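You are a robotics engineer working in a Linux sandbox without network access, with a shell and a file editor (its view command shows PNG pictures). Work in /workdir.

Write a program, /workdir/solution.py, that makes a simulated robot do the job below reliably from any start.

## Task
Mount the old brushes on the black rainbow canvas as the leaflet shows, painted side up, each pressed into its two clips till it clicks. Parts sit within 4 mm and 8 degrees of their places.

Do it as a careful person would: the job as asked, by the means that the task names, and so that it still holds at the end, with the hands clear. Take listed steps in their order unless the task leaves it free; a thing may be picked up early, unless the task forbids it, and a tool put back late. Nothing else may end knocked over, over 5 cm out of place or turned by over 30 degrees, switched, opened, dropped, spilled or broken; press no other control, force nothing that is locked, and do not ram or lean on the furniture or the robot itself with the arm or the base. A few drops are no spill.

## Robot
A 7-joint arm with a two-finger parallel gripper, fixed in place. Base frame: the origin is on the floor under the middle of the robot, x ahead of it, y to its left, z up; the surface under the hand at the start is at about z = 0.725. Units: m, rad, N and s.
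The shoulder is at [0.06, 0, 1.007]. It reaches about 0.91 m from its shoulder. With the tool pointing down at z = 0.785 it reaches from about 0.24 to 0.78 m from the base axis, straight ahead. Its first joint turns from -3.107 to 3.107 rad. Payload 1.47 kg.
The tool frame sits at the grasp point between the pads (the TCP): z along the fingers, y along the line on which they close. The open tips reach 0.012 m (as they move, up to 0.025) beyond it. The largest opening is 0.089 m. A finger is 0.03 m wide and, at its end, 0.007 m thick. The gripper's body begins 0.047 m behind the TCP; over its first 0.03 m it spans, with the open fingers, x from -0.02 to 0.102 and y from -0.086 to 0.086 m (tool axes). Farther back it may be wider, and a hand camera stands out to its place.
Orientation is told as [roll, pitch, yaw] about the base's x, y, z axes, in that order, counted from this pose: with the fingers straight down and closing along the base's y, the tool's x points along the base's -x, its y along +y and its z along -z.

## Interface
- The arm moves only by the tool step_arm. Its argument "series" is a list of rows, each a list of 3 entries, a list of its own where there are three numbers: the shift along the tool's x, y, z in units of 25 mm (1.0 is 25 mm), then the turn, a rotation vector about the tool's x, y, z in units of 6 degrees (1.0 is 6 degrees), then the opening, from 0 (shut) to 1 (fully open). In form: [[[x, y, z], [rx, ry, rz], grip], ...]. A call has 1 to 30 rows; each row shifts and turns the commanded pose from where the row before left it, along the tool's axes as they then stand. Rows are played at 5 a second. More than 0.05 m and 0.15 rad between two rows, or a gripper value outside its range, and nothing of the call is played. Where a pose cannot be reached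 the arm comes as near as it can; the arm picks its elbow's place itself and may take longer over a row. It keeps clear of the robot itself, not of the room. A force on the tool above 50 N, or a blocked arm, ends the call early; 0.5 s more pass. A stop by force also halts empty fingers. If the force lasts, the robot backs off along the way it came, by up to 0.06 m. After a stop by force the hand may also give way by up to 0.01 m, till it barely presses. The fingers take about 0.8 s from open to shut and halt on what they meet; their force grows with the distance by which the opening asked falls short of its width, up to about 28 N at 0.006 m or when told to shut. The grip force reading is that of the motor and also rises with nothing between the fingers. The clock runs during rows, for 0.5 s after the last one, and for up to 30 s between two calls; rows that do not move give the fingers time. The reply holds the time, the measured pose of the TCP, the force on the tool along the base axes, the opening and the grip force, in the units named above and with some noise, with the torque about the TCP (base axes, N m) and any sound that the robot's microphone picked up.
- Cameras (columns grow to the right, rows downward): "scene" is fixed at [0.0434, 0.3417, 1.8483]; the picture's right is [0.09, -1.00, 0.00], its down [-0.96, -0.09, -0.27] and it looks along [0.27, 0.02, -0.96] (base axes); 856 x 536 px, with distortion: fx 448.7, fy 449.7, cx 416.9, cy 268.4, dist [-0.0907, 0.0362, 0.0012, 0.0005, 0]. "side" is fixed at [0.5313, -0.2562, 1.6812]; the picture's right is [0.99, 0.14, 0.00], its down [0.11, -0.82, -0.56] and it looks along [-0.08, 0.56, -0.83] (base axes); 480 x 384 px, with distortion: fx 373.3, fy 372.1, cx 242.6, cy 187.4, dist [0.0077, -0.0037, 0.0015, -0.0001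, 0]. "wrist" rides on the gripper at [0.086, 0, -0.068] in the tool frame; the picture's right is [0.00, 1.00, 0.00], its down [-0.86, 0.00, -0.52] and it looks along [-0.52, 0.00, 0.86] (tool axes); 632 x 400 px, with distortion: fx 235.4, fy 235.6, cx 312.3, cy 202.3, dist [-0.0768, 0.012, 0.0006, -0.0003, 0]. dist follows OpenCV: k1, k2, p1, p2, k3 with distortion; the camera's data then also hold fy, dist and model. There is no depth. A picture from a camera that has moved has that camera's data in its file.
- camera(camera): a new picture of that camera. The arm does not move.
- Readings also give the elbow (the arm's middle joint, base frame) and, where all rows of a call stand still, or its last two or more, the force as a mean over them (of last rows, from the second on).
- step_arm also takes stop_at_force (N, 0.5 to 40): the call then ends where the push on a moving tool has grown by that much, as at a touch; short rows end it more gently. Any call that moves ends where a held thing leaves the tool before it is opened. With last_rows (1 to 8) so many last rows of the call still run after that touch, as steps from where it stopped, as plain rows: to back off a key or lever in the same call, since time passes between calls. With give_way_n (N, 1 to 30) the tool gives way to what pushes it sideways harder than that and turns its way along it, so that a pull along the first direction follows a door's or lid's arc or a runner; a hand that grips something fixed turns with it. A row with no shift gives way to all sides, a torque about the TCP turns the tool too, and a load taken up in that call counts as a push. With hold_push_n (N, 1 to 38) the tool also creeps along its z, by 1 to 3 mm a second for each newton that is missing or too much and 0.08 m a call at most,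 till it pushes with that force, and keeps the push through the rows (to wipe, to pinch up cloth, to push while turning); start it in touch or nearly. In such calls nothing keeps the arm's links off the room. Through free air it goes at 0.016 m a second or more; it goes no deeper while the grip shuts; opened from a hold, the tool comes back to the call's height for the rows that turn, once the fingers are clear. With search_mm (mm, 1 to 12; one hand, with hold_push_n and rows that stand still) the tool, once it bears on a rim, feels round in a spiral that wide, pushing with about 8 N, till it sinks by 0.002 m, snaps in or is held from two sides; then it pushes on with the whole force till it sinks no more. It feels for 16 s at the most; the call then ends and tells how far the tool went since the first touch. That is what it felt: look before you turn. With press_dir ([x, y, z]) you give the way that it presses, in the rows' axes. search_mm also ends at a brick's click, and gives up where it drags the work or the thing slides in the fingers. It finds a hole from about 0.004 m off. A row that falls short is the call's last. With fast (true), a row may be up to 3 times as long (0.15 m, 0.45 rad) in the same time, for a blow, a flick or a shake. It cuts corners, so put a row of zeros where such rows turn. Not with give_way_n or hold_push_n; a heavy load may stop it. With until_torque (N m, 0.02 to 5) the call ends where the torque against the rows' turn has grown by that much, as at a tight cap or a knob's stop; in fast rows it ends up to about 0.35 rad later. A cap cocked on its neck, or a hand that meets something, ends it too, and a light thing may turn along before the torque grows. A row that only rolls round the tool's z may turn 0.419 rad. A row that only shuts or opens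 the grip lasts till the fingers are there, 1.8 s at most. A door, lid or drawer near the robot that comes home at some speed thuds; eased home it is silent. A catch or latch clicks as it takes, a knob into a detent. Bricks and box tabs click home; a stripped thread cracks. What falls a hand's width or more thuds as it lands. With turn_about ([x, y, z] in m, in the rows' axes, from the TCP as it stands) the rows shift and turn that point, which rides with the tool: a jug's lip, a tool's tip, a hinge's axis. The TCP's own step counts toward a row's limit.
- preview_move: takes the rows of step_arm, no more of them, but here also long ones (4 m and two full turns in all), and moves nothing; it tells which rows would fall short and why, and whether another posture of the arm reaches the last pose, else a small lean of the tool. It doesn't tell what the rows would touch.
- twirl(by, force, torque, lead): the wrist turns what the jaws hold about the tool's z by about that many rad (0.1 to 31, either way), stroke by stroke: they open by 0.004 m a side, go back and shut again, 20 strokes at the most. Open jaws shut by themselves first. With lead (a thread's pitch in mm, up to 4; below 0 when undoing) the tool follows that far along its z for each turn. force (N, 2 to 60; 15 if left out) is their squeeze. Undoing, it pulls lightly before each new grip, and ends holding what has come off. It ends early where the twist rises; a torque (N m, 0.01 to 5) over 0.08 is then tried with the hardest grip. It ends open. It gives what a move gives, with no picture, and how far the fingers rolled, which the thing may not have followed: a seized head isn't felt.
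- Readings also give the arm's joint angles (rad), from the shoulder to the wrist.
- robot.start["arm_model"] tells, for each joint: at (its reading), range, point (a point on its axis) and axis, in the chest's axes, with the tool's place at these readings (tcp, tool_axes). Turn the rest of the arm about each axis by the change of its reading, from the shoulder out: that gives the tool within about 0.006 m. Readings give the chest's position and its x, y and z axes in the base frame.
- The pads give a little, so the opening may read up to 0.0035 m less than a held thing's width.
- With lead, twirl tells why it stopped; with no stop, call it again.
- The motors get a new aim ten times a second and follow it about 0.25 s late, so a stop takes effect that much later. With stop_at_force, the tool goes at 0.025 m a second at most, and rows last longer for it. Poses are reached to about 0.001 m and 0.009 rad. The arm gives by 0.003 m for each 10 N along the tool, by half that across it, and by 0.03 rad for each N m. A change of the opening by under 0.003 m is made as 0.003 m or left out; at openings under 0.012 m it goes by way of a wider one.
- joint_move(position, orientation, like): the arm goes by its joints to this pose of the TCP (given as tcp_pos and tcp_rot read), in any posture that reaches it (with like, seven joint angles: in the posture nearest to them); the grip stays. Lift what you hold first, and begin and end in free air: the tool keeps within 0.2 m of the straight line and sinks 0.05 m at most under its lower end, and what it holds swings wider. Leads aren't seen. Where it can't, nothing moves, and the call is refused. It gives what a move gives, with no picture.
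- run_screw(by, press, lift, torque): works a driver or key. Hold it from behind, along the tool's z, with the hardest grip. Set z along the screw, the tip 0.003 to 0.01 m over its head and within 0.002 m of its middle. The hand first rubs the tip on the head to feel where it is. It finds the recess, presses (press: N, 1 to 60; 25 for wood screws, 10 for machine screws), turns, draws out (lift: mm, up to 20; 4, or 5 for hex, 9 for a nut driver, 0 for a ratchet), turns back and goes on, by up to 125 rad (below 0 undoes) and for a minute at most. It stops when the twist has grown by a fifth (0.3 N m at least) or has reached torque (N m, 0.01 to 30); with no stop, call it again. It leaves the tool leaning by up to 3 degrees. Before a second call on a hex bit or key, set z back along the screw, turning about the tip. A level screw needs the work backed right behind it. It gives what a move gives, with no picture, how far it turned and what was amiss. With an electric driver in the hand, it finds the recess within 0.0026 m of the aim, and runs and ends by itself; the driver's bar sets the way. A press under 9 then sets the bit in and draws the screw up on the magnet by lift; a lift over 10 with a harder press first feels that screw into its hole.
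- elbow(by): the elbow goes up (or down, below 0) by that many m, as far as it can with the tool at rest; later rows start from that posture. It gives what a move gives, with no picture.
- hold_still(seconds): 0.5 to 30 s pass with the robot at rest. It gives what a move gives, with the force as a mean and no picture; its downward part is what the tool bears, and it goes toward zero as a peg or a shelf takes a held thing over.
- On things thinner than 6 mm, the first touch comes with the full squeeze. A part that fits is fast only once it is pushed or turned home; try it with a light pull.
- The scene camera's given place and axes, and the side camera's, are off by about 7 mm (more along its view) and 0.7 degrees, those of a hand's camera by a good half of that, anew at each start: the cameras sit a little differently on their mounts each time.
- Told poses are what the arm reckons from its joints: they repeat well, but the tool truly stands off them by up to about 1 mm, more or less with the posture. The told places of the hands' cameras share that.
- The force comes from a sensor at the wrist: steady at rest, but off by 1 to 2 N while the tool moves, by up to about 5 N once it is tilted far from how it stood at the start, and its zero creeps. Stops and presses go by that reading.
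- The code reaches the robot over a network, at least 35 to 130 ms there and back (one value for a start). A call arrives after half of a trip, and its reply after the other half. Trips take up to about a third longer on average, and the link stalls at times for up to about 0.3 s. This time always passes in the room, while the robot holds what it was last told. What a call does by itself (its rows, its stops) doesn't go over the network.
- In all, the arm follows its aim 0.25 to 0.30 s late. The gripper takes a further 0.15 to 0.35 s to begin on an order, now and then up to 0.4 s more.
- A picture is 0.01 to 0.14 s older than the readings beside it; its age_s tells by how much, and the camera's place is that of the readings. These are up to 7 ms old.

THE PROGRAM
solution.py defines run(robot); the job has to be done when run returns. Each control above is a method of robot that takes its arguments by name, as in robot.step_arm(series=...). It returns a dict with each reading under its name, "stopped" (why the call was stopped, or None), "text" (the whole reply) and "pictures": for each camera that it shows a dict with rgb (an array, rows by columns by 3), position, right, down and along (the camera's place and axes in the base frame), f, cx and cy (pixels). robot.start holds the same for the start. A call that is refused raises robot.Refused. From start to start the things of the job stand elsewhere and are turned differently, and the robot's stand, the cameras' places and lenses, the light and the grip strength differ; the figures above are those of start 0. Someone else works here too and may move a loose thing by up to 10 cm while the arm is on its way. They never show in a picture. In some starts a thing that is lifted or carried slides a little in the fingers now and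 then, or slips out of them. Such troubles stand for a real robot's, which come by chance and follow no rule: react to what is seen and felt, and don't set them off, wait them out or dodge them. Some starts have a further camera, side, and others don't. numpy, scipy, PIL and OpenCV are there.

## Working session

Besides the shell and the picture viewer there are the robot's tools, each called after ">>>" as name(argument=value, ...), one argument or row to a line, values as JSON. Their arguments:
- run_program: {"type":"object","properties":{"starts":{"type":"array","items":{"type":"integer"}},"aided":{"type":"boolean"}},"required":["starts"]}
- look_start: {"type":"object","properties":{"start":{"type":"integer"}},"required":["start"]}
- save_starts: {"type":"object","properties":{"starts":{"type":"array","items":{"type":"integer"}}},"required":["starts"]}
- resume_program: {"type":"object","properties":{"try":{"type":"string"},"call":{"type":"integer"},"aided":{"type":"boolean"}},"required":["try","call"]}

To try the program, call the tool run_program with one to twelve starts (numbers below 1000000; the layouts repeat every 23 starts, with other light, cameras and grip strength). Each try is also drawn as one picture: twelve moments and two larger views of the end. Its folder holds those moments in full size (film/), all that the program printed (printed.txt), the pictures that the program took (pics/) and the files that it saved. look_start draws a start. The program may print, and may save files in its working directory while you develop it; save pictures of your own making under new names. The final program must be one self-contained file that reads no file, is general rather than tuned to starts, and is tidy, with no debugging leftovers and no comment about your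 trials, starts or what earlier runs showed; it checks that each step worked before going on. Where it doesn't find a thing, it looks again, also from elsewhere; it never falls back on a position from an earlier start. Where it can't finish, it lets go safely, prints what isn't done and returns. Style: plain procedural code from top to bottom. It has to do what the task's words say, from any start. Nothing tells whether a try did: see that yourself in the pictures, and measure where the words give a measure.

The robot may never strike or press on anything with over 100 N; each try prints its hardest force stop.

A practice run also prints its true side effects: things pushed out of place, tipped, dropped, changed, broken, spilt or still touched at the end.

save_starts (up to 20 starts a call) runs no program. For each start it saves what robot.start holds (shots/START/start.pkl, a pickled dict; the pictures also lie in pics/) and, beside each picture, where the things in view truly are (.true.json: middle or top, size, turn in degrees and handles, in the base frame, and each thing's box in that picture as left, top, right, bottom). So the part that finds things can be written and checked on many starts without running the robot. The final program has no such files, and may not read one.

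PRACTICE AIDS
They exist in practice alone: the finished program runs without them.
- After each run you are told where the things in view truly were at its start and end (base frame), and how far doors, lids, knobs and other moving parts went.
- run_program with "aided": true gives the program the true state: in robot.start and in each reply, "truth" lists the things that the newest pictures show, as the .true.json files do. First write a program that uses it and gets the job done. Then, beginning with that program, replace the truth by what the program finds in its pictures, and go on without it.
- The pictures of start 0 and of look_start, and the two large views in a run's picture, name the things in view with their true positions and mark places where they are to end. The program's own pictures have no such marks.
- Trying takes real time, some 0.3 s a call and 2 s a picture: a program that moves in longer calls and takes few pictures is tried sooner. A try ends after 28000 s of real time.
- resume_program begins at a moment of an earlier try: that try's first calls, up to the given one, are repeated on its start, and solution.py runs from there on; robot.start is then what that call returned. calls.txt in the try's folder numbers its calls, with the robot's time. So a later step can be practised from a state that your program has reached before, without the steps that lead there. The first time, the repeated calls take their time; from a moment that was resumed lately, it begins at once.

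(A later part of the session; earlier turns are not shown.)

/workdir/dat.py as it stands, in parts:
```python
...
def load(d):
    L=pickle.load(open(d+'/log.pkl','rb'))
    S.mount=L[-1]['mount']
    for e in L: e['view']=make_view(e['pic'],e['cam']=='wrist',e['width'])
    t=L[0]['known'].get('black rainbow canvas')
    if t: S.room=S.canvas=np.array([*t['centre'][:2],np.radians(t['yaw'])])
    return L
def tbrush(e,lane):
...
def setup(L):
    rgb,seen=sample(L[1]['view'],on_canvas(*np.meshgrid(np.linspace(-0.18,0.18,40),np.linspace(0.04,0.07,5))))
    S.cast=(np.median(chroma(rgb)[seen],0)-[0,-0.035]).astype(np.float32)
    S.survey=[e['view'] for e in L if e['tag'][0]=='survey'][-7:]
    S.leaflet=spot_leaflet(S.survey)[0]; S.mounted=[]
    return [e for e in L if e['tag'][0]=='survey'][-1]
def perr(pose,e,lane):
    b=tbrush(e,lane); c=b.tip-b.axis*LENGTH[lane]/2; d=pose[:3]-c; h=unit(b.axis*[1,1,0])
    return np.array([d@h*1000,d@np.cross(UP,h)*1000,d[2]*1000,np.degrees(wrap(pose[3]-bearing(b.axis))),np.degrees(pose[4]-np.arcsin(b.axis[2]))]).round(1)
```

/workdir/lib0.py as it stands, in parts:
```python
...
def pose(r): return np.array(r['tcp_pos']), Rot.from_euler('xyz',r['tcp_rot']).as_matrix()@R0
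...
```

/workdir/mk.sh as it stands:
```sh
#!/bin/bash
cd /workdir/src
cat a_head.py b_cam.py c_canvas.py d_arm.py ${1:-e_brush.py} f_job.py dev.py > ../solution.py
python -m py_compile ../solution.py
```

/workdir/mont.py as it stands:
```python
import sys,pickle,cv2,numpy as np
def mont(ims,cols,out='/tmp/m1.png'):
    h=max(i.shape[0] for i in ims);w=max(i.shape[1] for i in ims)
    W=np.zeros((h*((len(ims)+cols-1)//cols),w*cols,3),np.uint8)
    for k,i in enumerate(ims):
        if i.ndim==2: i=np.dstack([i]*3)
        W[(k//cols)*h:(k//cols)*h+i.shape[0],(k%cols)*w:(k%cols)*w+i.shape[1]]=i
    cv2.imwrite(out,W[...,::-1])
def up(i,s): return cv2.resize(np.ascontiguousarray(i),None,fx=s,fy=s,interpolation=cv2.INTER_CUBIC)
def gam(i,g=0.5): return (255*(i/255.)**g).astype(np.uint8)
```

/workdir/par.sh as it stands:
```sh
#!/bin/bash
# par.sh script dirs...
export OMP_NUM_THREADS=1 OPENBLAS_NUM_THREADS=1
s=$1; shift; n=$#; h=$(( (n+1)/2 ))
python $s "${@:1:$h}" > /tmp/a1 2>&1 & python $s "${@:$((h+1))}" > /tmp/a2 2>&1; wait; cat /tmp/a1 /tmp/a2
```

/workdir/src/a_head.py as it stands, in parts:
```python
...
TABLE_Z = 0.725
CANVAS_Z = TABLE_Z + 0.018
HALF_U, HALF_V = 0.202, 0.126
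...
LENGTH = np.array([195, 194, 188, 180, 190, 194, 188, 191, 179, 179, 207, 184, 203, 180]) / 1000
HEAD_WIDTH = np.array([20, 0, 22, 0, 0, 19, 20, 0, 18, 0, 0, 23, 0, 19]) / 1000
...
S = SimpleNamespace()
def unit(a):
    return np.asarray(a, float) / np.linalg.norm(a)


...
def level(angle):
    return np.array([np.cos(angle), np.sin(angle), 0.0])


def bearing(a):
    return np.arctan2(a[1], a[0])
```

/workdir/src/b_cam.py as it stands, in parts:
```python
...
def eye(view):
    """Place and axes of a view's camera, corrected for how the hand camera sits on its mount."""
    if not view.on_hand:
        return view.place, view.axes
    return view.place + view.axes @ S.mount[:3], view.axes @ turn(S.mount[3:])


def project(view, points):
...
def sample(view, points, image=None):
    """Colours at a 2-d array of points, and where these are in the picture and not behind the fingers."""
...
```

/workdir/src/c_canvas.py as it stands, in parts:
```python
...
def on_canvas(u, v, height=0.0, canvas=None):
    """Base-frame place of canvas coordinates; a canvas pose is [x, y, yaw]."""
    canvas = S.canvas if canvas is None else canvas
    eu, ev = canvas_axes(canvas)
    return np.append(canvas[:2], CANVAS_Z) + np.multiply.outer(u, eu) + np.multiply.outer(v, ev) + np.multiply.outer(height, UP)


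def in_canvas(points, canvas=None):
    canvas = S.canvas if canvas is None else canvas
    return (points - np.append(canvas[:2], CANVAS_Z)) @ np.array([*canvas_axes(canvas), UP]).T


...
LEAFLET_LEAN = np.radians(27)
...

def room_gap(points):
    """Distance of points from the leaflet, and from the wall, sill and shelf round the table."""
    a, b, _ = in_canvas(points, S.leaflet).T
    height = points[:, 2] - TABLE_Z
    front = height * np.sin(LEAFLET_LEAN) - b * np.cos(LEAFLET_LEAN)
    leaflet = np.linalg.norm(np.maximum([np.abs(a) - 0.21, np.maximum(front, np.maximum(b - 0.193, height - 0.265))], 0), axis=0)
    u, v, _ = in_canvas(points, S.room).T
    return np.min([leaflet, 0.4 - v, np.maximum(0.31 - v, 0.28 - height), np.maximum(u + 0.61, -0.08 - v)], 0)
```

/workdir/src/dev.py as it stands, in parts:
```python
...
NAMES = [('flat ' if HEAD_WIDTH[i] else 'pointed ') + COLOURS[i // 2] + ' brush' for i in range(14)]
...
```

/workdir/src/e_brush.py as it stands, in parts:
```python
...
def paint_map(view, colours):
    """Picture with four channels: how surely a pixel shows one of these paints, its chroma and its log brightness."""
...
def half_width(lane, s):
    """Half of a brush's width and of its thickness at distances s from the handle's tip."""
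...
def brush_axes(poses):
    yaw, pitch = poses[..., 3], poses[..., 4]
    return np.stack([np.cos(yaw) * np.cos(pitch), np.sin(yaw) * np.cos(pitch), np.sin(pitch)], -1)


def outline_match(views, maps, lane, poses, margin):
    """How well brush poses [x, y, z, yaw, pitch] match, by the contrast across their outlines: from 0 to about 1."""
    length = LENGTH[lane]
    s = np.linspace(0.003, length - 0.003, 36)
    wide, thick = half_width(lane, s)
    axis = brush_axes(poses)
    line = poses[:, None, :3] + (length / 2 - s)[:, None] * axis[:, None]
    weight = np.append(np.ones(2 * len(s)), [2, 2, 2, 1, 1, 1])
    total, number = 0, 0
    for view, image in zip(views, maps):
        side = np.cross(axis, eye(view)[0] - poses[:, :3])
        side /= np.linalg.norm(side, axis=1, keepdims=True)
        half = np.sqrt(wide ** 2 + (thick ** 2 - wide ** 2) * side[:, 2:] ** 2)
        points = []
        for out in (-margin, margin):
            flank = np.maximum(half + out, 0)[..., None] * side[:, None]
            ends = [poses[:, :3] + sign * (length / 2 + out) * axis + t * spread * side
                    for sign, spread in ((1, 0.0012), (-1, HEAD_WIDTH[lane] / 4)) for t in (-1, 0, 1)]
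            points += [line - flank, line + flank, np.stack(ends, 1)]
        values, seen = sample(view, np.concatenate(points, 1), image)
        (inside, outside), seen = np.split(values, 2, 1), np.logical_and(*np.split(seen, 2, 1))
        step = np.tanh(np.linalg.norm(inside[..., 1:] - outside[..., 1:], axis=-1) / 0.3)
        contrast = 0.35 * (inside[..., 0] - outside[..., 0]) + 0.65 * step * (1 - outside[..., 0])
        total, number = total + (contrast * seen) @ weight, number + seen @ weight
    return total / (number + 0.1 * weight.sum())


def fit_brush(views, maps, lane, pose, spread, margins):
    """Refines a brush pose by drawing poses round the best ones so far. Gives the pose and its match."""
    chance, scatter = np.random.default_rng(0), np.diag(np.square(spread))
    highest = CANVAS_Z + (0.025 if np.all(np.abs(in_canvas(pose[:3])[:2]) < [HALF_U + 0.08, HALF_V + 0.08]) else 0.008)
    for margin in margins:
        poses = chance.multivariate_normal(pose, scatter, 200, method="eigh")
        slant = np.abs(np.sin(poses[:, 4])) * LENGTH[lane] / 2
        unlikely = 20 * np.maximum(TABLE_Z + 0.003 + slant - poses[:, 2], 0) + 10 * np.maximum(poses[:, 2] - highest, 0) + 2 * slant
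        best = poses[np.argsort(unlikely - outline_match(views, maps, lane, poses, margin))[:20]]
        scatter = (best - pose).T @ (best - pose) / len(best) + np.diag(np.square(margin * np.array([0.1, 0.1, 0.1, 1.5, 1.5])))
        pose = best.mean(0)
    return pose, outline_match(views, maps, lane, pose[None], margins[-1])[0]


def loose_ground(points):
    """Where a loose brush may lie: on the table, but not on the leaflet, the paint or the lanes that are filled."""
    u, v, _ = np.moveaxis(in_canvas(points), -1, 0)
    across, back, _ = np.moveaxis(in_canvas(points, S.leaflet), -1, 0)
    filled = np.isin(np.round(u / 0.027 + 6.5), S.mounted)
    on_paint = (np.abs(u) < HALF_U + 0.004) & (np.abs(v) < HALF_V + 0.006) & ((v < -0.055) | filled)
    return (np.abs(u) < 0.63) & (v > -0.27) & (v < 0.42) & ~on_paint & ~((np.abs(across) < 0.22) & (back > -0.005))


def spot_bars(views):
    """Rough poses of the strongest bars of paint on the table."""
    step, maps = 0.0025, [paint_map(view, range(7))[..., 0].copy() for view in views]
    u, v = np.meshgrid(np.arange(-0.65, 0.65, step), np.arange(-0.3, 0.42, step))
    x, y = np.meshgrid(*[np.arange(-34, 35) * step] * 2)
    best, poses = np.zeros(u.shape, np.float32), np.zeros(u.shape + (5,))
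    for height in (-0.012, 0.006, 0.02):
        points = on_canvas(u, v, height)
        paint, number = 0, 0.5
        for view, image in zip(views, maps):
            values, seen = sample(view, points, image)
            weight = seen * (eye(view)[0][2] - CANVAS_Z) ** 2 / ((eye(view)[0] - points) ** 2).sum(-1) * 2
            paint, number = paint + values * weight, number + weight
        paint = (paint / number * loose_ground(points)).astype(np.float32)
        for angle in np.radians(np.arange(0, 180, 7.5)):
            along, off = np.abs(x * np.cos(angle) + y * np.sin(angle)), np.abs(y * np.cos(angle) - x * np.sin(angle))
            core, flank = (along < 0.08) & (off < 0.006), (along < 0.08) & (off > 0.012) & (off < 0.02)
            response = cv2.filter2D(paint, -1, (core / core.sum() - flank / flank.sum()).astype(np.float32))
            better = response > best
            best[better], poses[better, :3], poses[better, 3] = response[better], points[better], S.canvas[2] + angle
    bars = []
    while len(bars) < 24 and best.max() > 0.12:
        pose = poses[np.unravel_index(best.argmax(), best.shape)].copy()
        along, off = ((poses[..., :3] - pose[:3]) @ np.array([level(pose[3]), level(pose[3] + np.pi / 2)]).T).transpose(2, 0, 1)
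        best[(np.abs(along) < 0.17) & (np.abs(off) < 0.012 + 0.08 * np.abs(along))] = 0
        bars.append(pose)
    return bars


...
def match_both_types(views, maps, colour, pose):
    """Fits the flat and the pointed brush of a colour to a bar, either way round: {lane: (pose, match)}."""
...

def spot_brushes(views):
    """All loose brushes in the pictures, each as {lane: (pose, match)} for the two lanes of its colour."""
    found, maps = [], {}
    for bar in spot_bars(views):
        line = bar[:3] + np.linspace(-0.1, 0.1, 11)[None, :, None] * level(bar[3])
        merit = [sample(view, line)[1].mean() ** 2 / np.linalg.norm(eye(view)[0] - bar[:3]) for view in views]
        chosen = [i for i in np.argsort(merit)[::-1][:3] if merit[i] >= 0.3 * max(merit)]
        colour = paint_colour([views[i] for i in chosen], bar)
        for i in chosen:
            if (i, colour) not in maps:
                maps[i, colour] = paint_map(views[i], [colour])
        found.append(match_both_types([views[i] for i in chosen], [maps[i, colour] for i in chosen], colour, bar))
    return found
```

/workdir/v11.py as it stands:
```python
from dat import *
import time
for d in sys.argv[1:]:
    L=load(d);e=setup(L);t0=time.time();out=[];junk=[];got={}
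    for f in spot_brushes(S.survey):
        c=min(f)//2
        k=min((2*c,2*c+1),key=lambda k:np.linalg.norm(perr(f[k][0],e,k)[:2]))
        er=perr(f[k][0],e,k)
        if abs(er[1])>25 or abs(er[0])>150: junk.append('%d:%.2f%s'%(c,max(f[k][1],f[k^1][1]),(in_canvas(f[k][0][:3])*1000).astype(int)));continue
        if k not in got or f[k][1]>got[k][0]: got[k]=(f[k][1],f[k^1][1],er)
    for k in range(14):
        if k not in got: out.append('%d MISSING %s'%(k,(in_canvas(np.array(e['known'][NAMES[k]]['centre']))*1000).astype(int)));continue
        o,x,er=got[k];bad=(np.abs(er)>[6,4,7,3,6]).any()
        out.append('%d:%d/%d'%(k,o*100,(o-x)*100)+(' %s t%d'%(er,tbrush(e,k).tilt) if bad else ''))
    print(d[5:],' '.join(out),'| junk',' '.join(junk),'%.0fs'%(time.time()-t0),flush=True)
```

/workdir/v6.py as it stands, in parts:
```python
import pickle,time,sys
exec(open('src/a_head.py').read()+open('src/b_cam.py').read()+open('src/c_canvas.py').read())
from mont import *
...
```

View /tmp/m1.png

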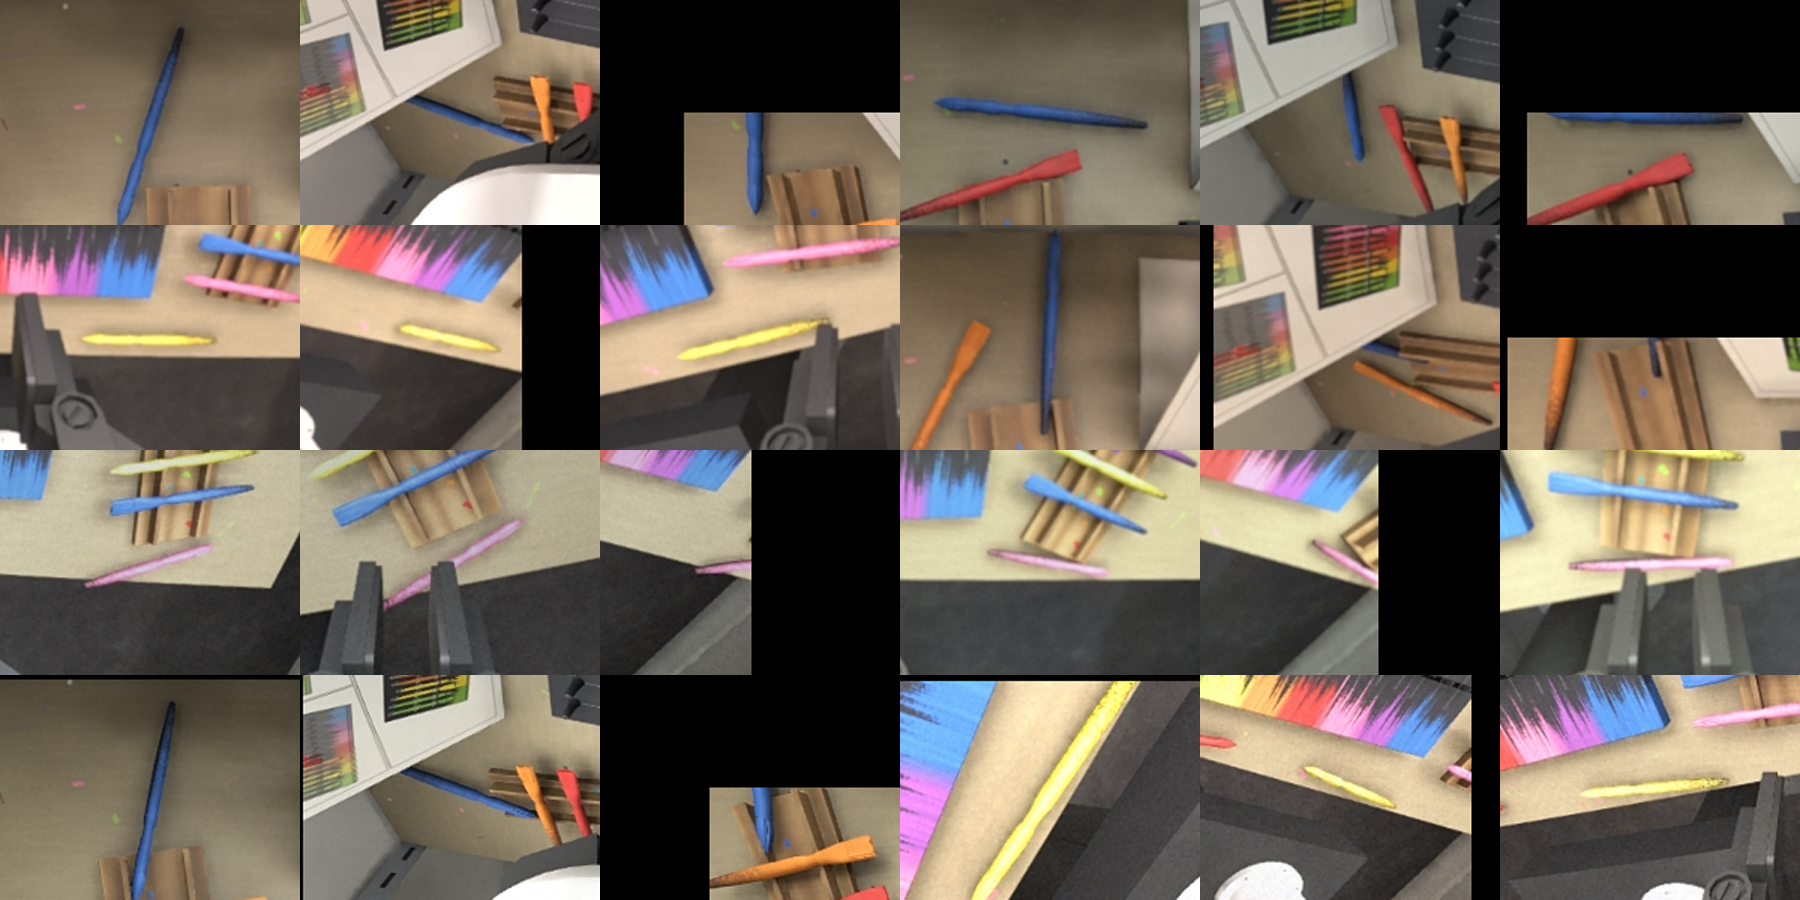

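```bash
cd /workdir; python - <<'EOF'
p='src/e_brush.py';s=open(p).read()
s=s.replace('''    highest = CANVAS_Z + (0.025 if np.all(np.abs(in_canvas(pose[:3])[:2]) < [HALF_U + 0.08, HALF_V + 0.08]) else 0.008)
''','''    highest = CANVAS_Z + (0.028 if np.all(np.abs(in_canvas(pose[:3])[:2]) < [HALF_U + 0.015, HALF_V + 0.015]) else 0.008)
''')
s=s.replace('''    for height in (-0.012, 0.006, 0.02):
        points = on_canvas(u, v, height)
''','''    for height in (-0.012, 0.006):
        points = on_canvas(u, v, height + 0.018 * ((np.abs(u) < HALF_U) & (np.abs(v) < HALF_V)))
''')
s=s.replace("(np.abs(u) < 0.63)","(np.abs(u) < 0.59)")
s=s.replace('''        line = bar[:3] + np.linspace(-0.1, 0.1, 11)[None, :, None] * level(bar[3])
        merit = [sample(view, line)[1].mean() ** 2 / np.linalg.norm(eye(view)[0] - bar[:3]) for view in views]
''','''        merit = [sight_of(view, bar) ** 3 / np.linalg.norm(eye(view)[0] - bar[:3]) for view in views]
''')
s=s.replace('''def spot_brushes(views):''','''def sight_of(view, pose):
    """The share of a brush that is in a view and not behind the fingers or the leaflet."""
    line = pose[:3] + np.outer(np.linspace(-0.1, 0.1, 11), level(pose[3]))
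    rays = line + np.linspace(0.1, 0.9, 9)[:, None, None] * (eye(view)[0] - line)
    return (sample(view, line[None])[1][0] & (leaflet_gap(rays.reshape(-1, 3)).reshape(9, -1).min(0) > 0)).mean()


def spot_brushes(views):''')
s+='''

def as_brush(pose, lane):
    return SimpleNamespace(tip=pose[:3] + brush_axes(pose) * LENGTH[lane] / 2, axis=brush_axes(pose))


def as_pose(brush, lane):
    return np.array([*(brush.tip - brush.axis * LENGTH[lane] / 2), bearing(brush.axis), np.arcsin(brush.axis[2])])


def see_closely(views, lane, guess):
    """Fits both brushes of a colour near a guessed pose: {lane: (pose, match)}."""
    maps = [paint_map(view, [lane // 2]) for view in views]
    if len(views) > 1:
        return {lane: fit_brush(views, maps, lane, guess, [0.003, 0.003, 0.005, 0.02, 0.06], [0.003] * 3 + [0.0018] * 4 + [0.001] * 5)}
    poses = np.array([guess + [*(aside * level(guess[3] + np.pi / 2)), swing, 0]
                      for aside in np.arange(-0.03, 0.031, 0.002) for swing in np.arange(-0.24, 0.25, 0.03)])
    return match_both_types(views, maps, lane // 2, poses[outline_match(views, maps, lane, poses, 0.004).argmax()])
'''
open(p,'w').write(s)
p='src/c_canvas.py';s=open(p).read()
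a=s.index('def room_gap')
s=s[:a]+'''def leaflet_gap(points):
    across, back, _ = in_canvas(points, S.leaflet).T
    height = points[:, 2] - TABLE_Z
    front = height * np.sin(LEAFLET_LEAN) - back * np.cos(LEAFLET_LEAN)
    return np.linalg.norm(np.maximum([np.abs(across) - 0.21, np.max([front, back - 0.193, height - 0.265], 0)], 0), axis=0)


def room_gap(points):
    """Distance of points from the leaflet, and from the wall, sill and shelf round the table."""
    u, v, height = in_canvas(points, S.room).T
    return np.min([leaflet_gap(points), 0.4 - v, np.maximum(0.31 - v, 0.262 - height), np.maximum(u + 0.61, -0.08 - v)], 0)


'''
open(p,'w').write(s)
EOF
./mk.sh; cat > v14.py <<'EOF'
from dat import *
import time
rng=np.random.default_rng(1)
for d in sys.argv[1:]:
    L=load(d);setup(L);t0=time.time();out=[];E=[]
    for k in range(14):
        e1=[e for e in L if e['tag']==('side',k)][0];e2=[e for e in L if e['tag']==('hover',k)][0]
        g=as_pose(tbrush(e1,k),k)+rng.normal(size=5)*[0.005,0.005,0.005,0.03,0.05]
        f=see_closely([e1['view']],k,g);er1=perr(f[k][0],e1,k)
        p,m=see_closely([e1['view'],e2['view']],k,f[k][0])[k];er=perr(p,e2,k)
        out.append('%d:%d/%d,%d'%(k,f[k][1]*100,(f[k][1]-f[k^1][1])*100,m*100)+(' S%s'%er1 if (np.abs(er1)>[6,4,7,3,6]).any() else '')+(' H%s t%d'%(er,tbrush(e1,k).tilt) if (np.abs(er)>[1.8,1.2,1.8,1,2]).any() else ''))
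        if tbrush(e1,k).tilt<2: E.append(er)
    print(d[5:],' '.join(out),'\n   mean',np.median(E,0).round(1),'sd',np.std(E,0).round(1),'%.0fs'%(time.time()-t0),flush=True)
EOF
./par.sh v11.py runs/01[01]*;./par.sh v14.py runs/01[01]*
```

```text
010_start0 0:72/10 1:77/10 2:49/4 3:48/8 4:60/9 5:63/5 6:79/10 7:79/10 8:82/14 9:61/0 [15.9 -7.5 19.2 -1.7  4. ] t45 10:84/19 11:82/23 12:95/6 13:91/23 | junk 5:0.22[ 38 -70  15] 9s
010_start13 0:74/10 1:66/4 2:53/6 3:46/4 4:84/11 5:83/12 6:91/20 7:86/11 8:81/15 9:59/1 [ 17.  -17.3  19.5  -2.9   3.9] t0 10:80/13 11:81/25 12:95/9 13:92/23 | junk 1:0.29[ -70 -122    0] 8s
011_start1 0:65/8 1:81/11 2:54/7 3:57/6 4:81/7 5:68/11 6:90/19 [-1.2 -0.5 -4.3  0.3 23.1] t14 7:82/9 8:81/12 9:71/2 10:70/6 11:84/25 12:78/-7 13:92/23 | junk 5:0.24[ 41 -69  18] 1:0.30[ -83 -125  -10] 10s
011_start16 0:84/14 1:87/13 2:64/11 3:48/0 4:82/7 5:80/16 6:92/20 7:91/13 8:87/14 9:78/5 10:84/20 11:88/29 12:85/0 [-26.8  10.9   2.2 -21.6  -1.3] t88 13:97/23 | junk 0:0.47[-344  -89   -3] 2:0.44[ 291 -163    6] 6:0.29[276 -40   0] 9s
011_start17 0:78/14 1:83/12 2:64/11 3:33/-4 4:83/6 5:81/15 6:90/18 7:77/3 8:74/7 9:73/5 10:82/15 11:86/26 12:83/8 [ -17.    -1.7    0.5 -179.7   -3.3] t3 13:92/24 | junk 3:0.30[ 124 -134    0] 1:0.34[ -57 -124   -2] 9s
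011_start18 0:82/14 1:83/12 2:62/14 3:44/0 4:78/15 5:70/9 6:93/22 7:86/9 8:85/7 9:76/5 10:85/17 11:84/25 12:85/4 13:95/26 | junk 2:0.31[-332   46    5] 9s
011_start20 0:76/9 1:85/13 2:57/3 3:57/14 4:68/10 5:67/4 6:90/20 7:91/9 8:80/14 9:62/4 [ -2.4   0.7  -0.7 179.8   0.1] t180 10:84/18 11:84/27 12:98/12 13:92/24 | junk 2:0.32[-414  -11    5] 8s
011_start4 0:79/16 1:82/12 2:61/10 3:59/5 4:70/11 5:77/14 6:86/19 7:81/9 8:79/6 9:67/2 10:84/14 11:87/27 12:81/-1 [-38.9  -3.2   1.4  -0.    0.1] t0 13:91/23 | junk  8s
011_start8 0:78/13 1:74/8 2:55/5 3:56/13 4:69/6 5:65/5 6:93/22 7:88/14 8:71/9 9:62/3 [ -2.6   0.8  -0.8 179.3   0. ] t135 10:79/8 11:78/22 12:98/9 13:94/25 | junk 2:0.32[-335   46    5] 3:0.23[-335  114   -2] 9s
011_start9 0:76/10 1:79/10 2:62/7 [11.1  4.8 11.3  1.   1.8] t29 3:61/8 4:82/12 5:74/24 6:89/8 7:91/10 8:86/13 9:77/8 10:83/15 11:89/28 12:96/13 13:96/25 | junk 0:0.24[-237  -67    7] 8s
010_start0 0:76/4,53 S[-10.1  -3.9  -5.7  -0.5   0.2] H[-9.7 -1.7 -1.5  0.   1.8] t0 1:82/5,57 S[-6.5 -3.2 -2.1  5.1  8.8] H[-7.  -0.8  2.3  0.1  0.9] t9 2:64/-15,53 H[-0.  -1.6 -0.5 -0.5  0.7] t0 3:73/7,55 4:65/10,50 S[-2.4  4.8 -6.7  1.3 -1.6] 5:66/-3,50 H[-0.3 -1.9  1.3 -0.5  0.3] t0 6:90/9,71 H[-1.9 -0.1 -0.3 -0.3  0. ] t0 7:83/7,65 S[-9.7 -5.1 -6.6 -1.1  0.1] H[-8.5 -1.4 -0.5 -0.4  1.1] t0 8:83/7,64 H[-2.  -0.1 -0.   0.   0.2] t0 9:81/7,59 10:74/0,54 S[-31.7  -2.2  -1.3 179.9  -0.1] H[ -29.9   -1.2   -0.3 -179.5   -1.2] t0 11:84/20,65 12:94/2,76 S[-1.  -7.  -7.1 -0.5 -0. ] 13:94/15,80 
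   mean [-1.6 -1.   0.2 -0.2  0.3] sd [ 8.1  0.7  0.9 49.6  0.7] 5s
010_start13 0:80/4,63 1:80/12,57 2:76/-3,59 3:79/12,56 4:71/0,62 S[-13.8  -4.3   1.6  -0.5   0.3] H[-13.4  -1.7  -0.3  -0.2   0.7] t0 5:82/-2,62 S[-1.2 -6.2  3.3 -1.5  1.4] 6:93/9,76 7:93/11,78 8:86/4,71 H[-1.9 -0.9  0.6  0.5  0.1] t0 9:88/6,66 H[ 1.9  0.3 -0.3  0.5  0.1] t0 10:85/15,63 H[-2.2 -0.5 -0.3  0.3  0.2] t0 11:86/22,67 H[-2.5 -0.9 -0.1  0.4 -0. ] t0 12:91/3,79 S[-1.  -3.6 -7.9  0.5  1.3] 13:96/12,85 H[-2.2 -0.7  0.2  0.4  0. ] t0 
   mean [-1.  -0.1 -0.3  0.   0.2] sd [3.4 0.8 0.4 0.4 0.3] 5s
011_start1 0:84/16,61 1:85/8,66 2:84/8,62 3:84/10,60 4:93/4,82 S[-7.8 -1.3  1.6 -4.5  7.1] 5:75/2,55 S[-25.   -0.8  -1.9   5.9  10.3] H[-10.6   0.   -0.   -0.3   0.3] t0 6:79/0,40 S[-11.6   2.1  -0.5 -12.3  11.2] H[ -9.8   5.7   3.4 -13.   11.4] t14 7:94/12,78 8:88/9,69 9:89/6,70 10:85/16,65 11:86/18,66 12:93/6,82 13:97/14,85 H[-1.9 -0.4 -0.7  0.1 -0.2] t0 
   mean [-1.4 -0.3 -0.3 -0.1  0. ] sd [2.7 0.3 0.4 0.2 0.2] 6s
011_start16 0:77/4,65 1:82/8,67 H[ 0.6 -1.3  1.2 -0.3  0.2] t0 2:75/-3,63 3:74/1,53 4:78/3,64 S[-14.   -0.7  -1.3  -0.6   0.2] H[-12.6  -0.4  -0.3  -0.8   0.6] t0 5:57/0,40 S[-29.8  -1.7  -6.5  -1.4   1.4] H[-28.8   0.2  -0.7  -1.2   1.3] t0 6:92/12,78 7:91/14,80 8:78/4,65 9:84/9,65 10:74/0,54 S[-33.4  -2.8  -2.4 179.5  -0.1] H[ -31.    -0.8   -0.1 -179.4   -1.1] t0 11:87/14,68 12:72/0,47 S[ 50.5 -18.2  -5.5 157.2   2.7] H[ 27.5 -12.4   1.8 157.1   2.1] t88 13:94/15,82 S[-0.1 -6.   7.4 -3.4  5.7] 
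   mean [-0.6 -0.6  0.5 -0.3  0.2] sd [11.2  0.4  0.6 49.5  0.5] 5s
011_start17 0:85/8,63 H[ 0.6  1.3  1.  -0.7 -0.6] t0 1:84/8,66 2:86/11,63 H[ 0.5  1.8  1.2 -0.6 -0.8] t0 3:85/11,47 H[-1.  -1.4 -0.4  0.6 -0. ] t0 4:92/8,77 H[-1.1  1.3 -0.5  0.1  0.2] t0 5:82/9,69 6:93/11,70 S[-1.7  1.1  0.5  3.6  8.3] H[-2.3  1.5  1.3  3.2  8.3] t8 7:90/11,77 8:93/12,69 H[-2.4  0.7  1.1 -0.3 -0.1] t0 9:86/7,66 10:84/15,60 11:86/20,64 12:88/9,67 S[  2.2  -1.5   0.7 179.9  -7.4] H[  2.   -1.2   2.5 180.   -8.2] t3 13:95/15,84 
   mean [-1.1 -0.4  0.4  0.  -0. ] sd [1.1 1.1 0.6 0.4 0.4] 5s
011_start18 0:80/6,66 S[2.5 3.4 5.4 3.7 6.9] 1:76/10,64 2:79/7,60 S[ 4.5  2.2  2.5  7.4 12.3] 3:80/6,50 S[ 1.4  8.3 11.5 -0.7 -0.1] 4:77/2,67 S[-23.3   6.3   6.2 176.7  -4.4] H[-18.4   0.3   0.  179.6  -8. ] t4 5:67/0,35 S[-34.   -8.4 -19.5  -1.7  -0. ] H[-27.4   0.3  -1.7  -0.2   2.9] t0 6:89/11,74 7:93/19,79 8:92/8,71 S[ 2.3 -6.3 10.9 -1.4  4.9] H[-0.4 -0.2  0.8  2.5 -1.8] t21 9:80/6,68 10:85/20,64 11:87/21,68 H[-0.4  0.1  0.5 -0.6  6. ] t3 12:89/2,71 S[-18.2  -1.8  -1.2 179.5   0.1] H[ -16.6    0.5    1.3 -179.5   -0.3] t0 13:97/14,86 
   mean [-0.4  0.2  0.5 -0.2 -0.2] sd [ 9.4  0.4  0.9 56.4  1. ] 6s
011_start20 0:75/1,59 H[-0.6 -1.4  0.6 -0.4  0.4] t0 1:85/7,70 S[-6.9  3.2  7.2  4.4  7. ] 2:76/-4,59 3:76/7,60 H[ 2.  -2.4  1.   0.   0.2] t0 4:69/7,63 S[ -4.2   4.4 -10.3   1.1  -1.6] H[ 1.8 -1.9  0.6 -0.3  0.2] t0 5:62/-11,36 S[-33.3  -5.4 -12.   -2.9  -2.1] H[-29.5  -1.   -2.2   0.3   2.2] t0 6:90/9,77 7:96/15,83 8:86/8,72 H[ 1.2 -1.6  1.4  0.5 -2.3] t2 9:72/8,58 S[ -1.    0.4   0.2 179.6  -0. ] H[ -1.2   0.6   0.8 179.7   0. ] t180 10:80/11,60 S[-23.6   8.8 -16.5  -0.7   0.9] H[-20.6  -1.6   1.   -0.3   0.5] t0 11:85/16,68 H[ 1.6 -2.   1.6 -0.2  0.1] t0 12:96/9,82 13:95/16,85 H[ 0.8 -2.   1.  -0.1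  0. ] t0 
   mean [-0.6 -1.4  0.9 -0.3  0.2] sd [10.   0.6  1.   0.3  0.6] 5s
011_start4 0:74/4,60 H[-2.4 -0.7 -0.2 -0.4  0.1] t0 1:79/6,63 H[-2.4 -1.  -0.7 -0.3  0. ] t0 2:62/-9,45 S[-11.4   2.5   5.8   3.2   9.8] H[-11.2  -2.1  -3.2   0.9   3.7] t11 3:80/16,57 4:67/9,58 5:68/0,38 S[-31.7  -1.1  -5.5  -1.2   1. ] H[-30.7  -1.2  -3.8   0.4   2.6] t0 6:90/9,70 H[-2.7 -1.3 -2.  -0.5  0.2] t0 7:90/16,75 H[-2.4 -0.8 -0.6 -0.3  0.4] t0 8:88/7,65 H[ 0.5  0.1 -1.9  0.1 -0.7] t0 9:81/6,64 10:86/18,64 11:88/21,69 12:98/10,83 H[-0.2 -1.9 -2.   0.  -0. ] t0 13:96/15,48 S[  3.2 -10.1 -15.2  -8.  -12.5] H[  2.1  -9.2 -13.9  -8.  -12.3] t13 
   mean [-1.  -0.8 -0.6 -0.3  0.2] sd [8.3 0.5 1.1 0.3 0.8] 5s
011_start8 0:86/10,69 1:75/16,62 2:70/-6,59 3:76/8,63 H[-0.5 -1.9  0.7  0.4  0.2] t0 4:76/9,67 H[ 0.  -1.4 -0.  -0.1  0.5] t0 5:63/0,38 S[-32.   -5.4 -14.6   0.2   2.1] H[-29.1  -1.   -4.    1.1   3.8] t0 6:85/6,73 7:88/19,71 8:76/6,67 H[-0.7 -1.3  0.1  0.3  0. ] t0 9:67/8,48 S[ -3.2  -0.5  -0.7 179.    0.2] H[ -1.6  -0.5  -0.3 179.8   0.5] t135 10:76/4,59 S[-30.5  -0.3  -1.8 179.8  -0.2] H[-29.6  -1.   -0.6 179.   -1. ] t0 11:75/10,63 S[-10.2   4.2 -10.1   0.3   0.2] H[-1.4 -1.4  0.5  0.5 -0.8] t0 12:91/3,73 S[-18.5  -9.9 -14.6  -0.5   0.2] H[-16.5  -0.8  -0.1  -0.2   0.1] t0 13:93/11,83 H[-0.9 -1.3  0.2  0.3  0.1] t0 
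   mean [-0.9 -1.   0.  -0.1  0.1] sd [10.7  0.4  1.2 47.7  1.1] 5s
011_start9 0:80/4,66 1:82/6,67 2:76/6,48 3:75/10,57 H[-1.2 -1.1 -0.3  0.3 -4.3] t2 4:77/6,70 S[-13.9  -1.8  -1.   -0.6   0.7] 5:68/0,55 6:95/9,80 7:93/7,77 8:87/7,71 9:83/5,69 H[-2.3 -0.4 -0.4 -0.1  0. ] t0 10:84/14,67 11:85/15,69 H[-1.6 -1.3 -0.3 -0.3  0.3] t0 12:95/11,82 S[-1.3 -4.2 -6.7  0.3  0. ] 13:96/13,84 H[-2.1 -0.6 -0.9 -0.1 -0.1] t0 
   mean [-1.6 -0.6 -0.5  0.   0.2] sd [0.7 0.4 0.3 0.2 0.2] 5s
```

```bash
cd /workdir; python - <<'EOF'
p='src/e_brush.py';s=open(p).read()
a=s.index('def outline_match');b=s.index('def fit_brush')
s=s[:a]+'''def outline_match(views, maps, lane, poses, margin):
    """How well brush poses [x, y, z, yaw, pitch] match, from 0 to about 1.

    A pose gains by the contrast across its outline, and loses where a bar goes on beyond its ends."""
    length, beyond = LENGTH[lane], margin + np.array([0.001, 0.004, 0.008, 0.014, 0.022])
    s = np.concatenate([np.linspace(0.002, length - 0.002, 36), -beyond, length + beyond])
    within = (s > 0) & (s < length)
    wide, thick = half_width(lane, s)
    axis = brush_axes(poses)
    line = poses[:, None, :3] + (length / 2 - s)[:, None] * axis[:, None]
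    weight = np.append(np.tile(np.where(within, 1, -1.2), 2), [2, 2, 2, 1, 1, 1])
    painted = np.append(np.tile(np.interp(s, [0.02, 0.06], [0, 0.35]), 2), [0, 0, 0, 0.35, 0.35, 0.35])
    total, number = 0, 0
    for view, image in zip(views, maps):
        side = np.cross(axis, eye(view)[0] - poses[:, :3])
        side /= np.linalg.norm(side, axis=1, keepdims=True)
        half = np.sqrt(wide ** 2 + (thick ** 2 - wide ** 2) * side[:, 2:] ** 2)
        points = []
        for out, apart in ((-margin, 0), (margin, 0.008 + HEAD_WIDTH[lane] / 4 * (s > 0))):
            flank = np.where(within, np.maximum(half + out, 0), apart)[..., None] * side[:, None]
            ends = [poses[:, :3] + sign * (length / 2 + out) * axis + t * spread * side
                    for sign, spread in ((1, 0.0012), (-1, HEAD_WIDTH[lane] / 4)) for t in (-1, 0, 1)]
            points += [line - flank, line + flank, np.stack(ends, 1)]
        values, seen = sample(view, np.concatenate(points, 1), image)
        (inside, outside), seen = np.split(values, 2, 1), np.logical_and(*np.split(seen, 2, 1))
        step = np.tanh(np.linalg.norm(inside[..., 1:] - outside[..., 1:], axis=-1) / 0.3) * (1 - outside[..., 0])
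        contrast = painted * (inside[..., 0] - outside[..., 0]) + (1 - painted) * step
        total, number = total + (contrast * seen) @ weight, number + seen @ np.maximum(weight, 0)
    return total / (number + 8)


'''+s[b:]
open(p,'w').write(s)
EOF
./mk.sh; sed -i 's/\[1.8,1.2,1.8,1,2\]/[3,2.2,2.5,1.5,3]/; s/(np.abs(er1)>\[6,4,7,3,6\])/(np.abs(er1)>[8,7,10,5,10])/' v14.py; ./par.sh v11.py runs/01[01]*;./par.sh v14.py runs/01[01]*
```

```text
010_start0 0:71/9 1:74/11 2:46/5 3:45/8 4:63/7 5:65/5 6:78/9 7:79/11 8:79/14 9:55/1 [17.5 -7.6 19.4 -1.3  3.7] t45 10:85/26 11:84/23 12:96/19 13:90/23 | junk 5:0.17[117 -65  -3] 11s
010_start13 0:74/10 1:65/5 2:51/6 3:43/3 4:85/11 5:84/11 6:90/19 7:85/12 8:77/15 9:55/2 [ 16.5 -17.3  19.5  -2.4   3.5] t0 10:83/25 11:83/22 12:97/19 13:91/23 | junk 1:0.26[ -61 -121    0] 10s
011_start1 0:60/3 1:80/11 2:51/7 3:55/6 4:79/6 5:70/15 6:89/18 [-1.  -0.4 -4.1  0.3 23.3] t14 7:81/10 8:76/12 9:68/5 10:73/12 11:86/24 12:85/10 13:92/23 | junk 5:0.28[116 -63  -6] 12s
011_start16 0:84/14 1:85/13 2:60/8 3:36/-2 4:85/7 5:82/16 6:91/19 7:90/13 8:84/13 9:75/5 10:88/31 11:89/25 12:80/8 [  1.7  -0.1   0.1 -21.3  -1.6] t88 13:93/21 | junk 0:0.40[-343  -88    6] 2:0.32[ 287 -162    0] 10s
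011_start17 0:77/14 1:83/12 2:60/10 3:30/-2 4:85/5 5:84/15 6:88/17 7:77/3 8:71/7 9:70/5 10:84/35 11:86/25 12:79/9 [  -1.1   -1.2   -1.8 -179.7   -3.3] t3 13:91/24 | junk 3:0.30[ 118 -135   -2] 1:0.31[ -57 -123   -2] 0:0.25[-262   18    2] 10s
011_start18 0:82/13 1:82/11 2:57/17 3:40/3 4:77/14 5:73/10 6:91/21 7:82/10 8:80/18 9:72/5 10:87/27 11:86/24 12:86/15 13:93/26 | junk 2:0.35[-334   57    6] 11s
011_start20 0:75/8 1:83/12 2:54/3 3:55/13 4:69/10 5:69/4 6:89/19 7:87/12 8:76/11 9:65/4 [ -2.1   0.6  -0.2 179.8   0.1] t180 10:86/26 11:84/27 12:99/20 13:91/23 | junk 2:0.29[-367   -8    6] 5:0.30[296  51   5] 10s
011_start4 0:79/13 1:80/11 2:56/7 3:58/5 4:69/10 5:79/14 6:85/18 7:81/9 8:76/6 9:61/2 10:87/26 11:89/27 12:79/9 13:90/22 | junk  11s
011_start8 0:79/13 [-0.4 -2.5  8.2 -2.3  5.6] t0 1:74/8 2:51/6 3:54/7 4:71/5 5:68/6 6:90/21 7:87/14 8:68/9 9:59/4 [ -2.3   0.8  -0.9 179.2   0.1] t135 10:83/13 11:80/22 12:99/20 13:92/24 | junk 2:0.35[-338   56    7] 11s
011_start9 0:75/10 1:78/9 2:59/6 3:59/9 4:86/12 5:77/37 6:86/10 7:89/12 8:82/12 9:73/7 10:86/22 11:89/26 12:96/19 13:94/25 | junk 0:0.28[-311 -100    6] 10s
010_start0 0:77/4,54 1:85/5,58 2:63/-15,51 3:72/8,52 4:69/10,54 5:70/5,55 6:91/9,70 7:89/13,69 8:81/8,61 9:79/6,54 10:77/-1,67 11:85/11,68 12:95/2,79 13:93/14,78 
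   mean [-0.8 -0.8  0.4 -0.2  0.1] sd [0.6 0.6 0.6 0.3 0.4] 6s
010_start13 0:80/3,63 1:82/11,57 2:75/0,56 3:77/12,54 4:84/1,72 5:86/0,62 6:91/7,74 7:91/13,76 8:85/4,69 9:85/7,61 10:87/24,67 11:88/12,71 12:94/2,82 13:95/12,84 
   mean [-1.2 -0.1 -0.2  0.   0.1] sd [1.1 0.9 0.5 0.5 0.3] 6s
011_start1 0:81/7,58 S[ 0.5 -7.3  9.1  0.2 -0.2] 1:85/10,66 2:84/9,62 3:82/12,58 4:92/8,82 5:79/0,61 6:79/7,40 S[-10.4   0.4  -2.  -12.   11.4] H[ -9.3   6.    4.  -12.5  11.9] t14 7:92/12,76 8:84/8,65 9:88/9,66 10:89/25,69 11:87/16,69 12:94/6,83 13:96/14,84 
   mean [-1.2 -0.4 -0.4 -0.   0. ] sd [0.7 0.3 0.4 0.2 0.2] 6s
011_start16 0:77/3,64 1:84/8,67 2:74/0,61 3:64/0,42 4:87/7,75 5:76/1,64 6:92/12,77 7:91/15,79 8:75/2,61 9:81/7,61 10:86/14,66 11:88/15,70 12:55/5,47 S[ 45.6 -22.3   6.9 160.5   6.4] H[ 43.  -16.3  -1.6 159.8   4.8] t88 13:92/11,80 
   mean [ 0.6 -0.6  0.6 -0.2  0.2] sd [0.8 0.3 0.5 0.4 0.2] 6s
011_start17 0:85/8,64 1:82/9,63 2:84/8,61 3:84/10,45 4:94/10,80 5:85/5,73 6:91/15,70 H[-2.1  1.7  2.5  3.3  7.6] t8 7:92/12,75 8:90/12,67 9:83/10,60 10:88/27,63 11:86/18,67 12:84/5,62 S[  1.   -1.8  -3.7 179.6  -4.8] H[  1.6  -1.3   1.4 179.8  -7.1] t3 13:93/12,81 
   mean [-0.9  0.   0.7 -0.  -0.1] sd [1.  1.1 0.7 0.4 0.4] 6s
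011_start18 0:81/6,66 1:78/3,64 2:78/3,59 S[ 5.8  2.8  3.2  7.1 11.4] 3:73/8,44 4:79/0,75 5:72/1,61 6:87/11,70 7:86/19,70 8:90/7,67 S[ 2.4 -6.2 11.  -1.5  5. ] H[-0.5 -0.2  0.3  2.8 -1.6] t21 9:78/6,63 10:88/16,67 11:88/22,71 H[ 0.   0.1  0.6 -0.7  5.8] t3 12:93/6,82 13:94/12,84 
   mean [0.  0.1 0.3 0.2 0. ] sd [0.3 0.4 0.6 0.5 0.3] 6s
011_start20 0:77/3,59 1:86/7,70 2:75/-4,57 3:73/7,57 H[ 2.  -2.4  0.9  0.   0.2] t0 4:75/5,65 5:70/-3,57 6:89/10,76 7:95/12,81 8:82/8,68 9:77/8,62 S[ -1.2   0.6   0.4 179.4   0.2] H[ -1.2   0.6   0.8 179.7   0.1] t180 10:86/26,67 11:87/15,72 12:97/13,83 13:92/14,83 
   mean [-0.1 -1.1  0.9 -0.3  0.1] sd [1.2 0.6 0.5 0.3 0.3] 6s
011_start4 0:74/4,60 1:79/6,63 2:79/2,54 S[ 2.5  2.1  5.   5.4 10.3] 3:76/16,55 4:71/10,61 5:76/0,59 6:90/9,69 7:89/17,74 8:86/7,63 9:79/6,61 10:88/28,68 11:87/19,71 12:98/11,85 13:92/14,62 S[  0.5  -1.4  -1.7  -8.5 -12.7] H[-2.2  3.6  6.7 -4.3 -5.8] t13 
   mean [-0.6 -0.9 -0.6 -0.3  0. ] sd [1.2 0.5 0.7 0.2 0.4] 6s
011_start8 0:87/6,69 1:76/4,61 2:69/-7,58 3:73/10,60 4:81/10,71 5:67/1,58 6:84/6,70 7:87/19,69 8:74/5,65 9:65/7,44 S[  -2.7   -5.3    6.9 -179.3    2.2] H[ -1.6  -0.6  -0.1 179.8   0.5] t135 10:88/19,71 11:77/8,69 12:97/11,85 13:92/10,81 
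   mean [-0.6 -0.8  0.  -0.2  0.1] sd [0.4 0.5 0.4 0.3 0.3] 6s
011_start9 0:80/4,66 1:83/10,66 2:76/7,47 3:70/11,52 H[-1.2 -1.1 -0.2  0.4 -4.4] t2 4:88/3,74 5:72/1,59 6:94/9,78 7:92/19,73 8:85/5,68 9:79/8,65 10:87/20,71 11:87/14,72 12:96/9,84 13:94/13,83 
   mean [-1.2 -0.6 -0.5  0.   0.1] sd [0.6 0.4 0.3 0.2 0.1] 6s
```

```bash
cd /workdir; cat >> dat.py <<'EOF'
def draw(view,pose,lane,scale=1):
    im=up(view.rgb.astype(np.uint8),scale);s=np.linspace(0,LENGTH[lane],40);w,t=half_width(lane,s);ax=brush_axes(pose)
    side=unit(np.cross(ax,eye(view)[0]-pose[:3]));h=np.sqrt(w**2+(t**2-w**2)*side[2]**2);line=pose[:3]+(LENGTH[lane]/2-s)[:,None]*ax
    for p in project(view,np.vstack([line+h[:,None]*side,line-h[:,None]*side])): cv2.circle(im,tuple(((p+0.5)*scale-0.5).round().astype(int).tolist()),1,(0,255,255),-1)
    return im
EOF
cat > v15.py <<'EOF'
from dat import *
ims=[]
for a in sys.argv[1:]:
    d,k=a.split(':');k=int(k);L=load(glob.glob('runs/'+d)[-1]);setup(L)
    e1=[e for e in L if e['tag']==('side',k)][0];e2=[e for e in L if e['tag']==('hover',k)][0]
    g=as_pose(tbrush(e1,k),k);f=see_closely([e1['view']],k,g);p,m=see_closely([e1['view'],e2['view']],k,f[k][0])[k]
    print(a,p,m,e1['known'][NAMES[k]])
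    for e in (e1,e2):
        x=int(np.clip(project(e['view'],p[None,:3])[0,0]-150,0,331));ims.append(draw(e['view'],p,k)[:340,x:x+300])
mont(ims,6)
EOF
python v15.py 011_start1:6 011_start17:6 011_start17:12 011_start4:13 011_start18:11 011_start9:3 | cut -c1-330
```

```text
011_start1:6 [ 0.594  0.301  0.753  1.664 -0.022] 0.3995570329543913 {'name': 'flat red brush', 'centre': [0.597, 0.312, 0.749], 'size': [0.02, 0.188, 0.012], 'yaw': 18.0, 'tilt': 14, 'foot_top_z': [0.721, 0.776]}
011_start17:6 [ 0.525  0.439  0.744  1.823 -0.003] 0.6997519320264897 {'name': 'flat red brush', 'centre': [0.526, 0.441, 0.742], 'size': [0.02, 0.188, 0.012], 'yaw': 11.0, 'tilt': 8, 'foot_top_z': [0.722, 0.762]}
011_start17:12 [ 0.732  0.356  0.736  6.211 -0.071] 0.6219337713208911 {'name': 'pointed blue brush', 'centre': [0.733, 0.355, 0.735], 'size': [0.012, 0.203, 0.012], 'yaw': 86.0, 'tilt': 3, 'foot_top_z': [0.723, 0.746]}
011_start4:13 [ 0.641 -0.082  0.746  2.328  0.22 ] 0.8239471475717514 {'name': 'flat blue brush', 'centre': [0.64, -0.082, 0.746], 'size': [0.019, 0.18, 0.012], 'yaw': 44.0, 'tilt': 13, 'foot_top_z': [0.72, 0.772]}
011_start18:11 [ 0.418 -0.215  0.75   1.559  0.048] 0.7172075921478146 {'name': 'flat purple brush', 'centre': [0.418, -0.215, 0.749], 'size': [0.023, 0.184, 0.012], 'yaw': 0.0, 'tilt': 3, 'foot_top_z': [0.738, 0.76]}
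011_start9:3 [ 0.449 -0.444  0.75  -1.652 -0.039] 0.5293498465038107 {'name': 'pointed yellow brush', 'centre': [0.45, -0.445, 0.75], 'size': [0.012, 0.18, 0.012], 'yaw': 175.0, 'tilt': 2, 'foot_top_z': [0.741, 0.76]}
```

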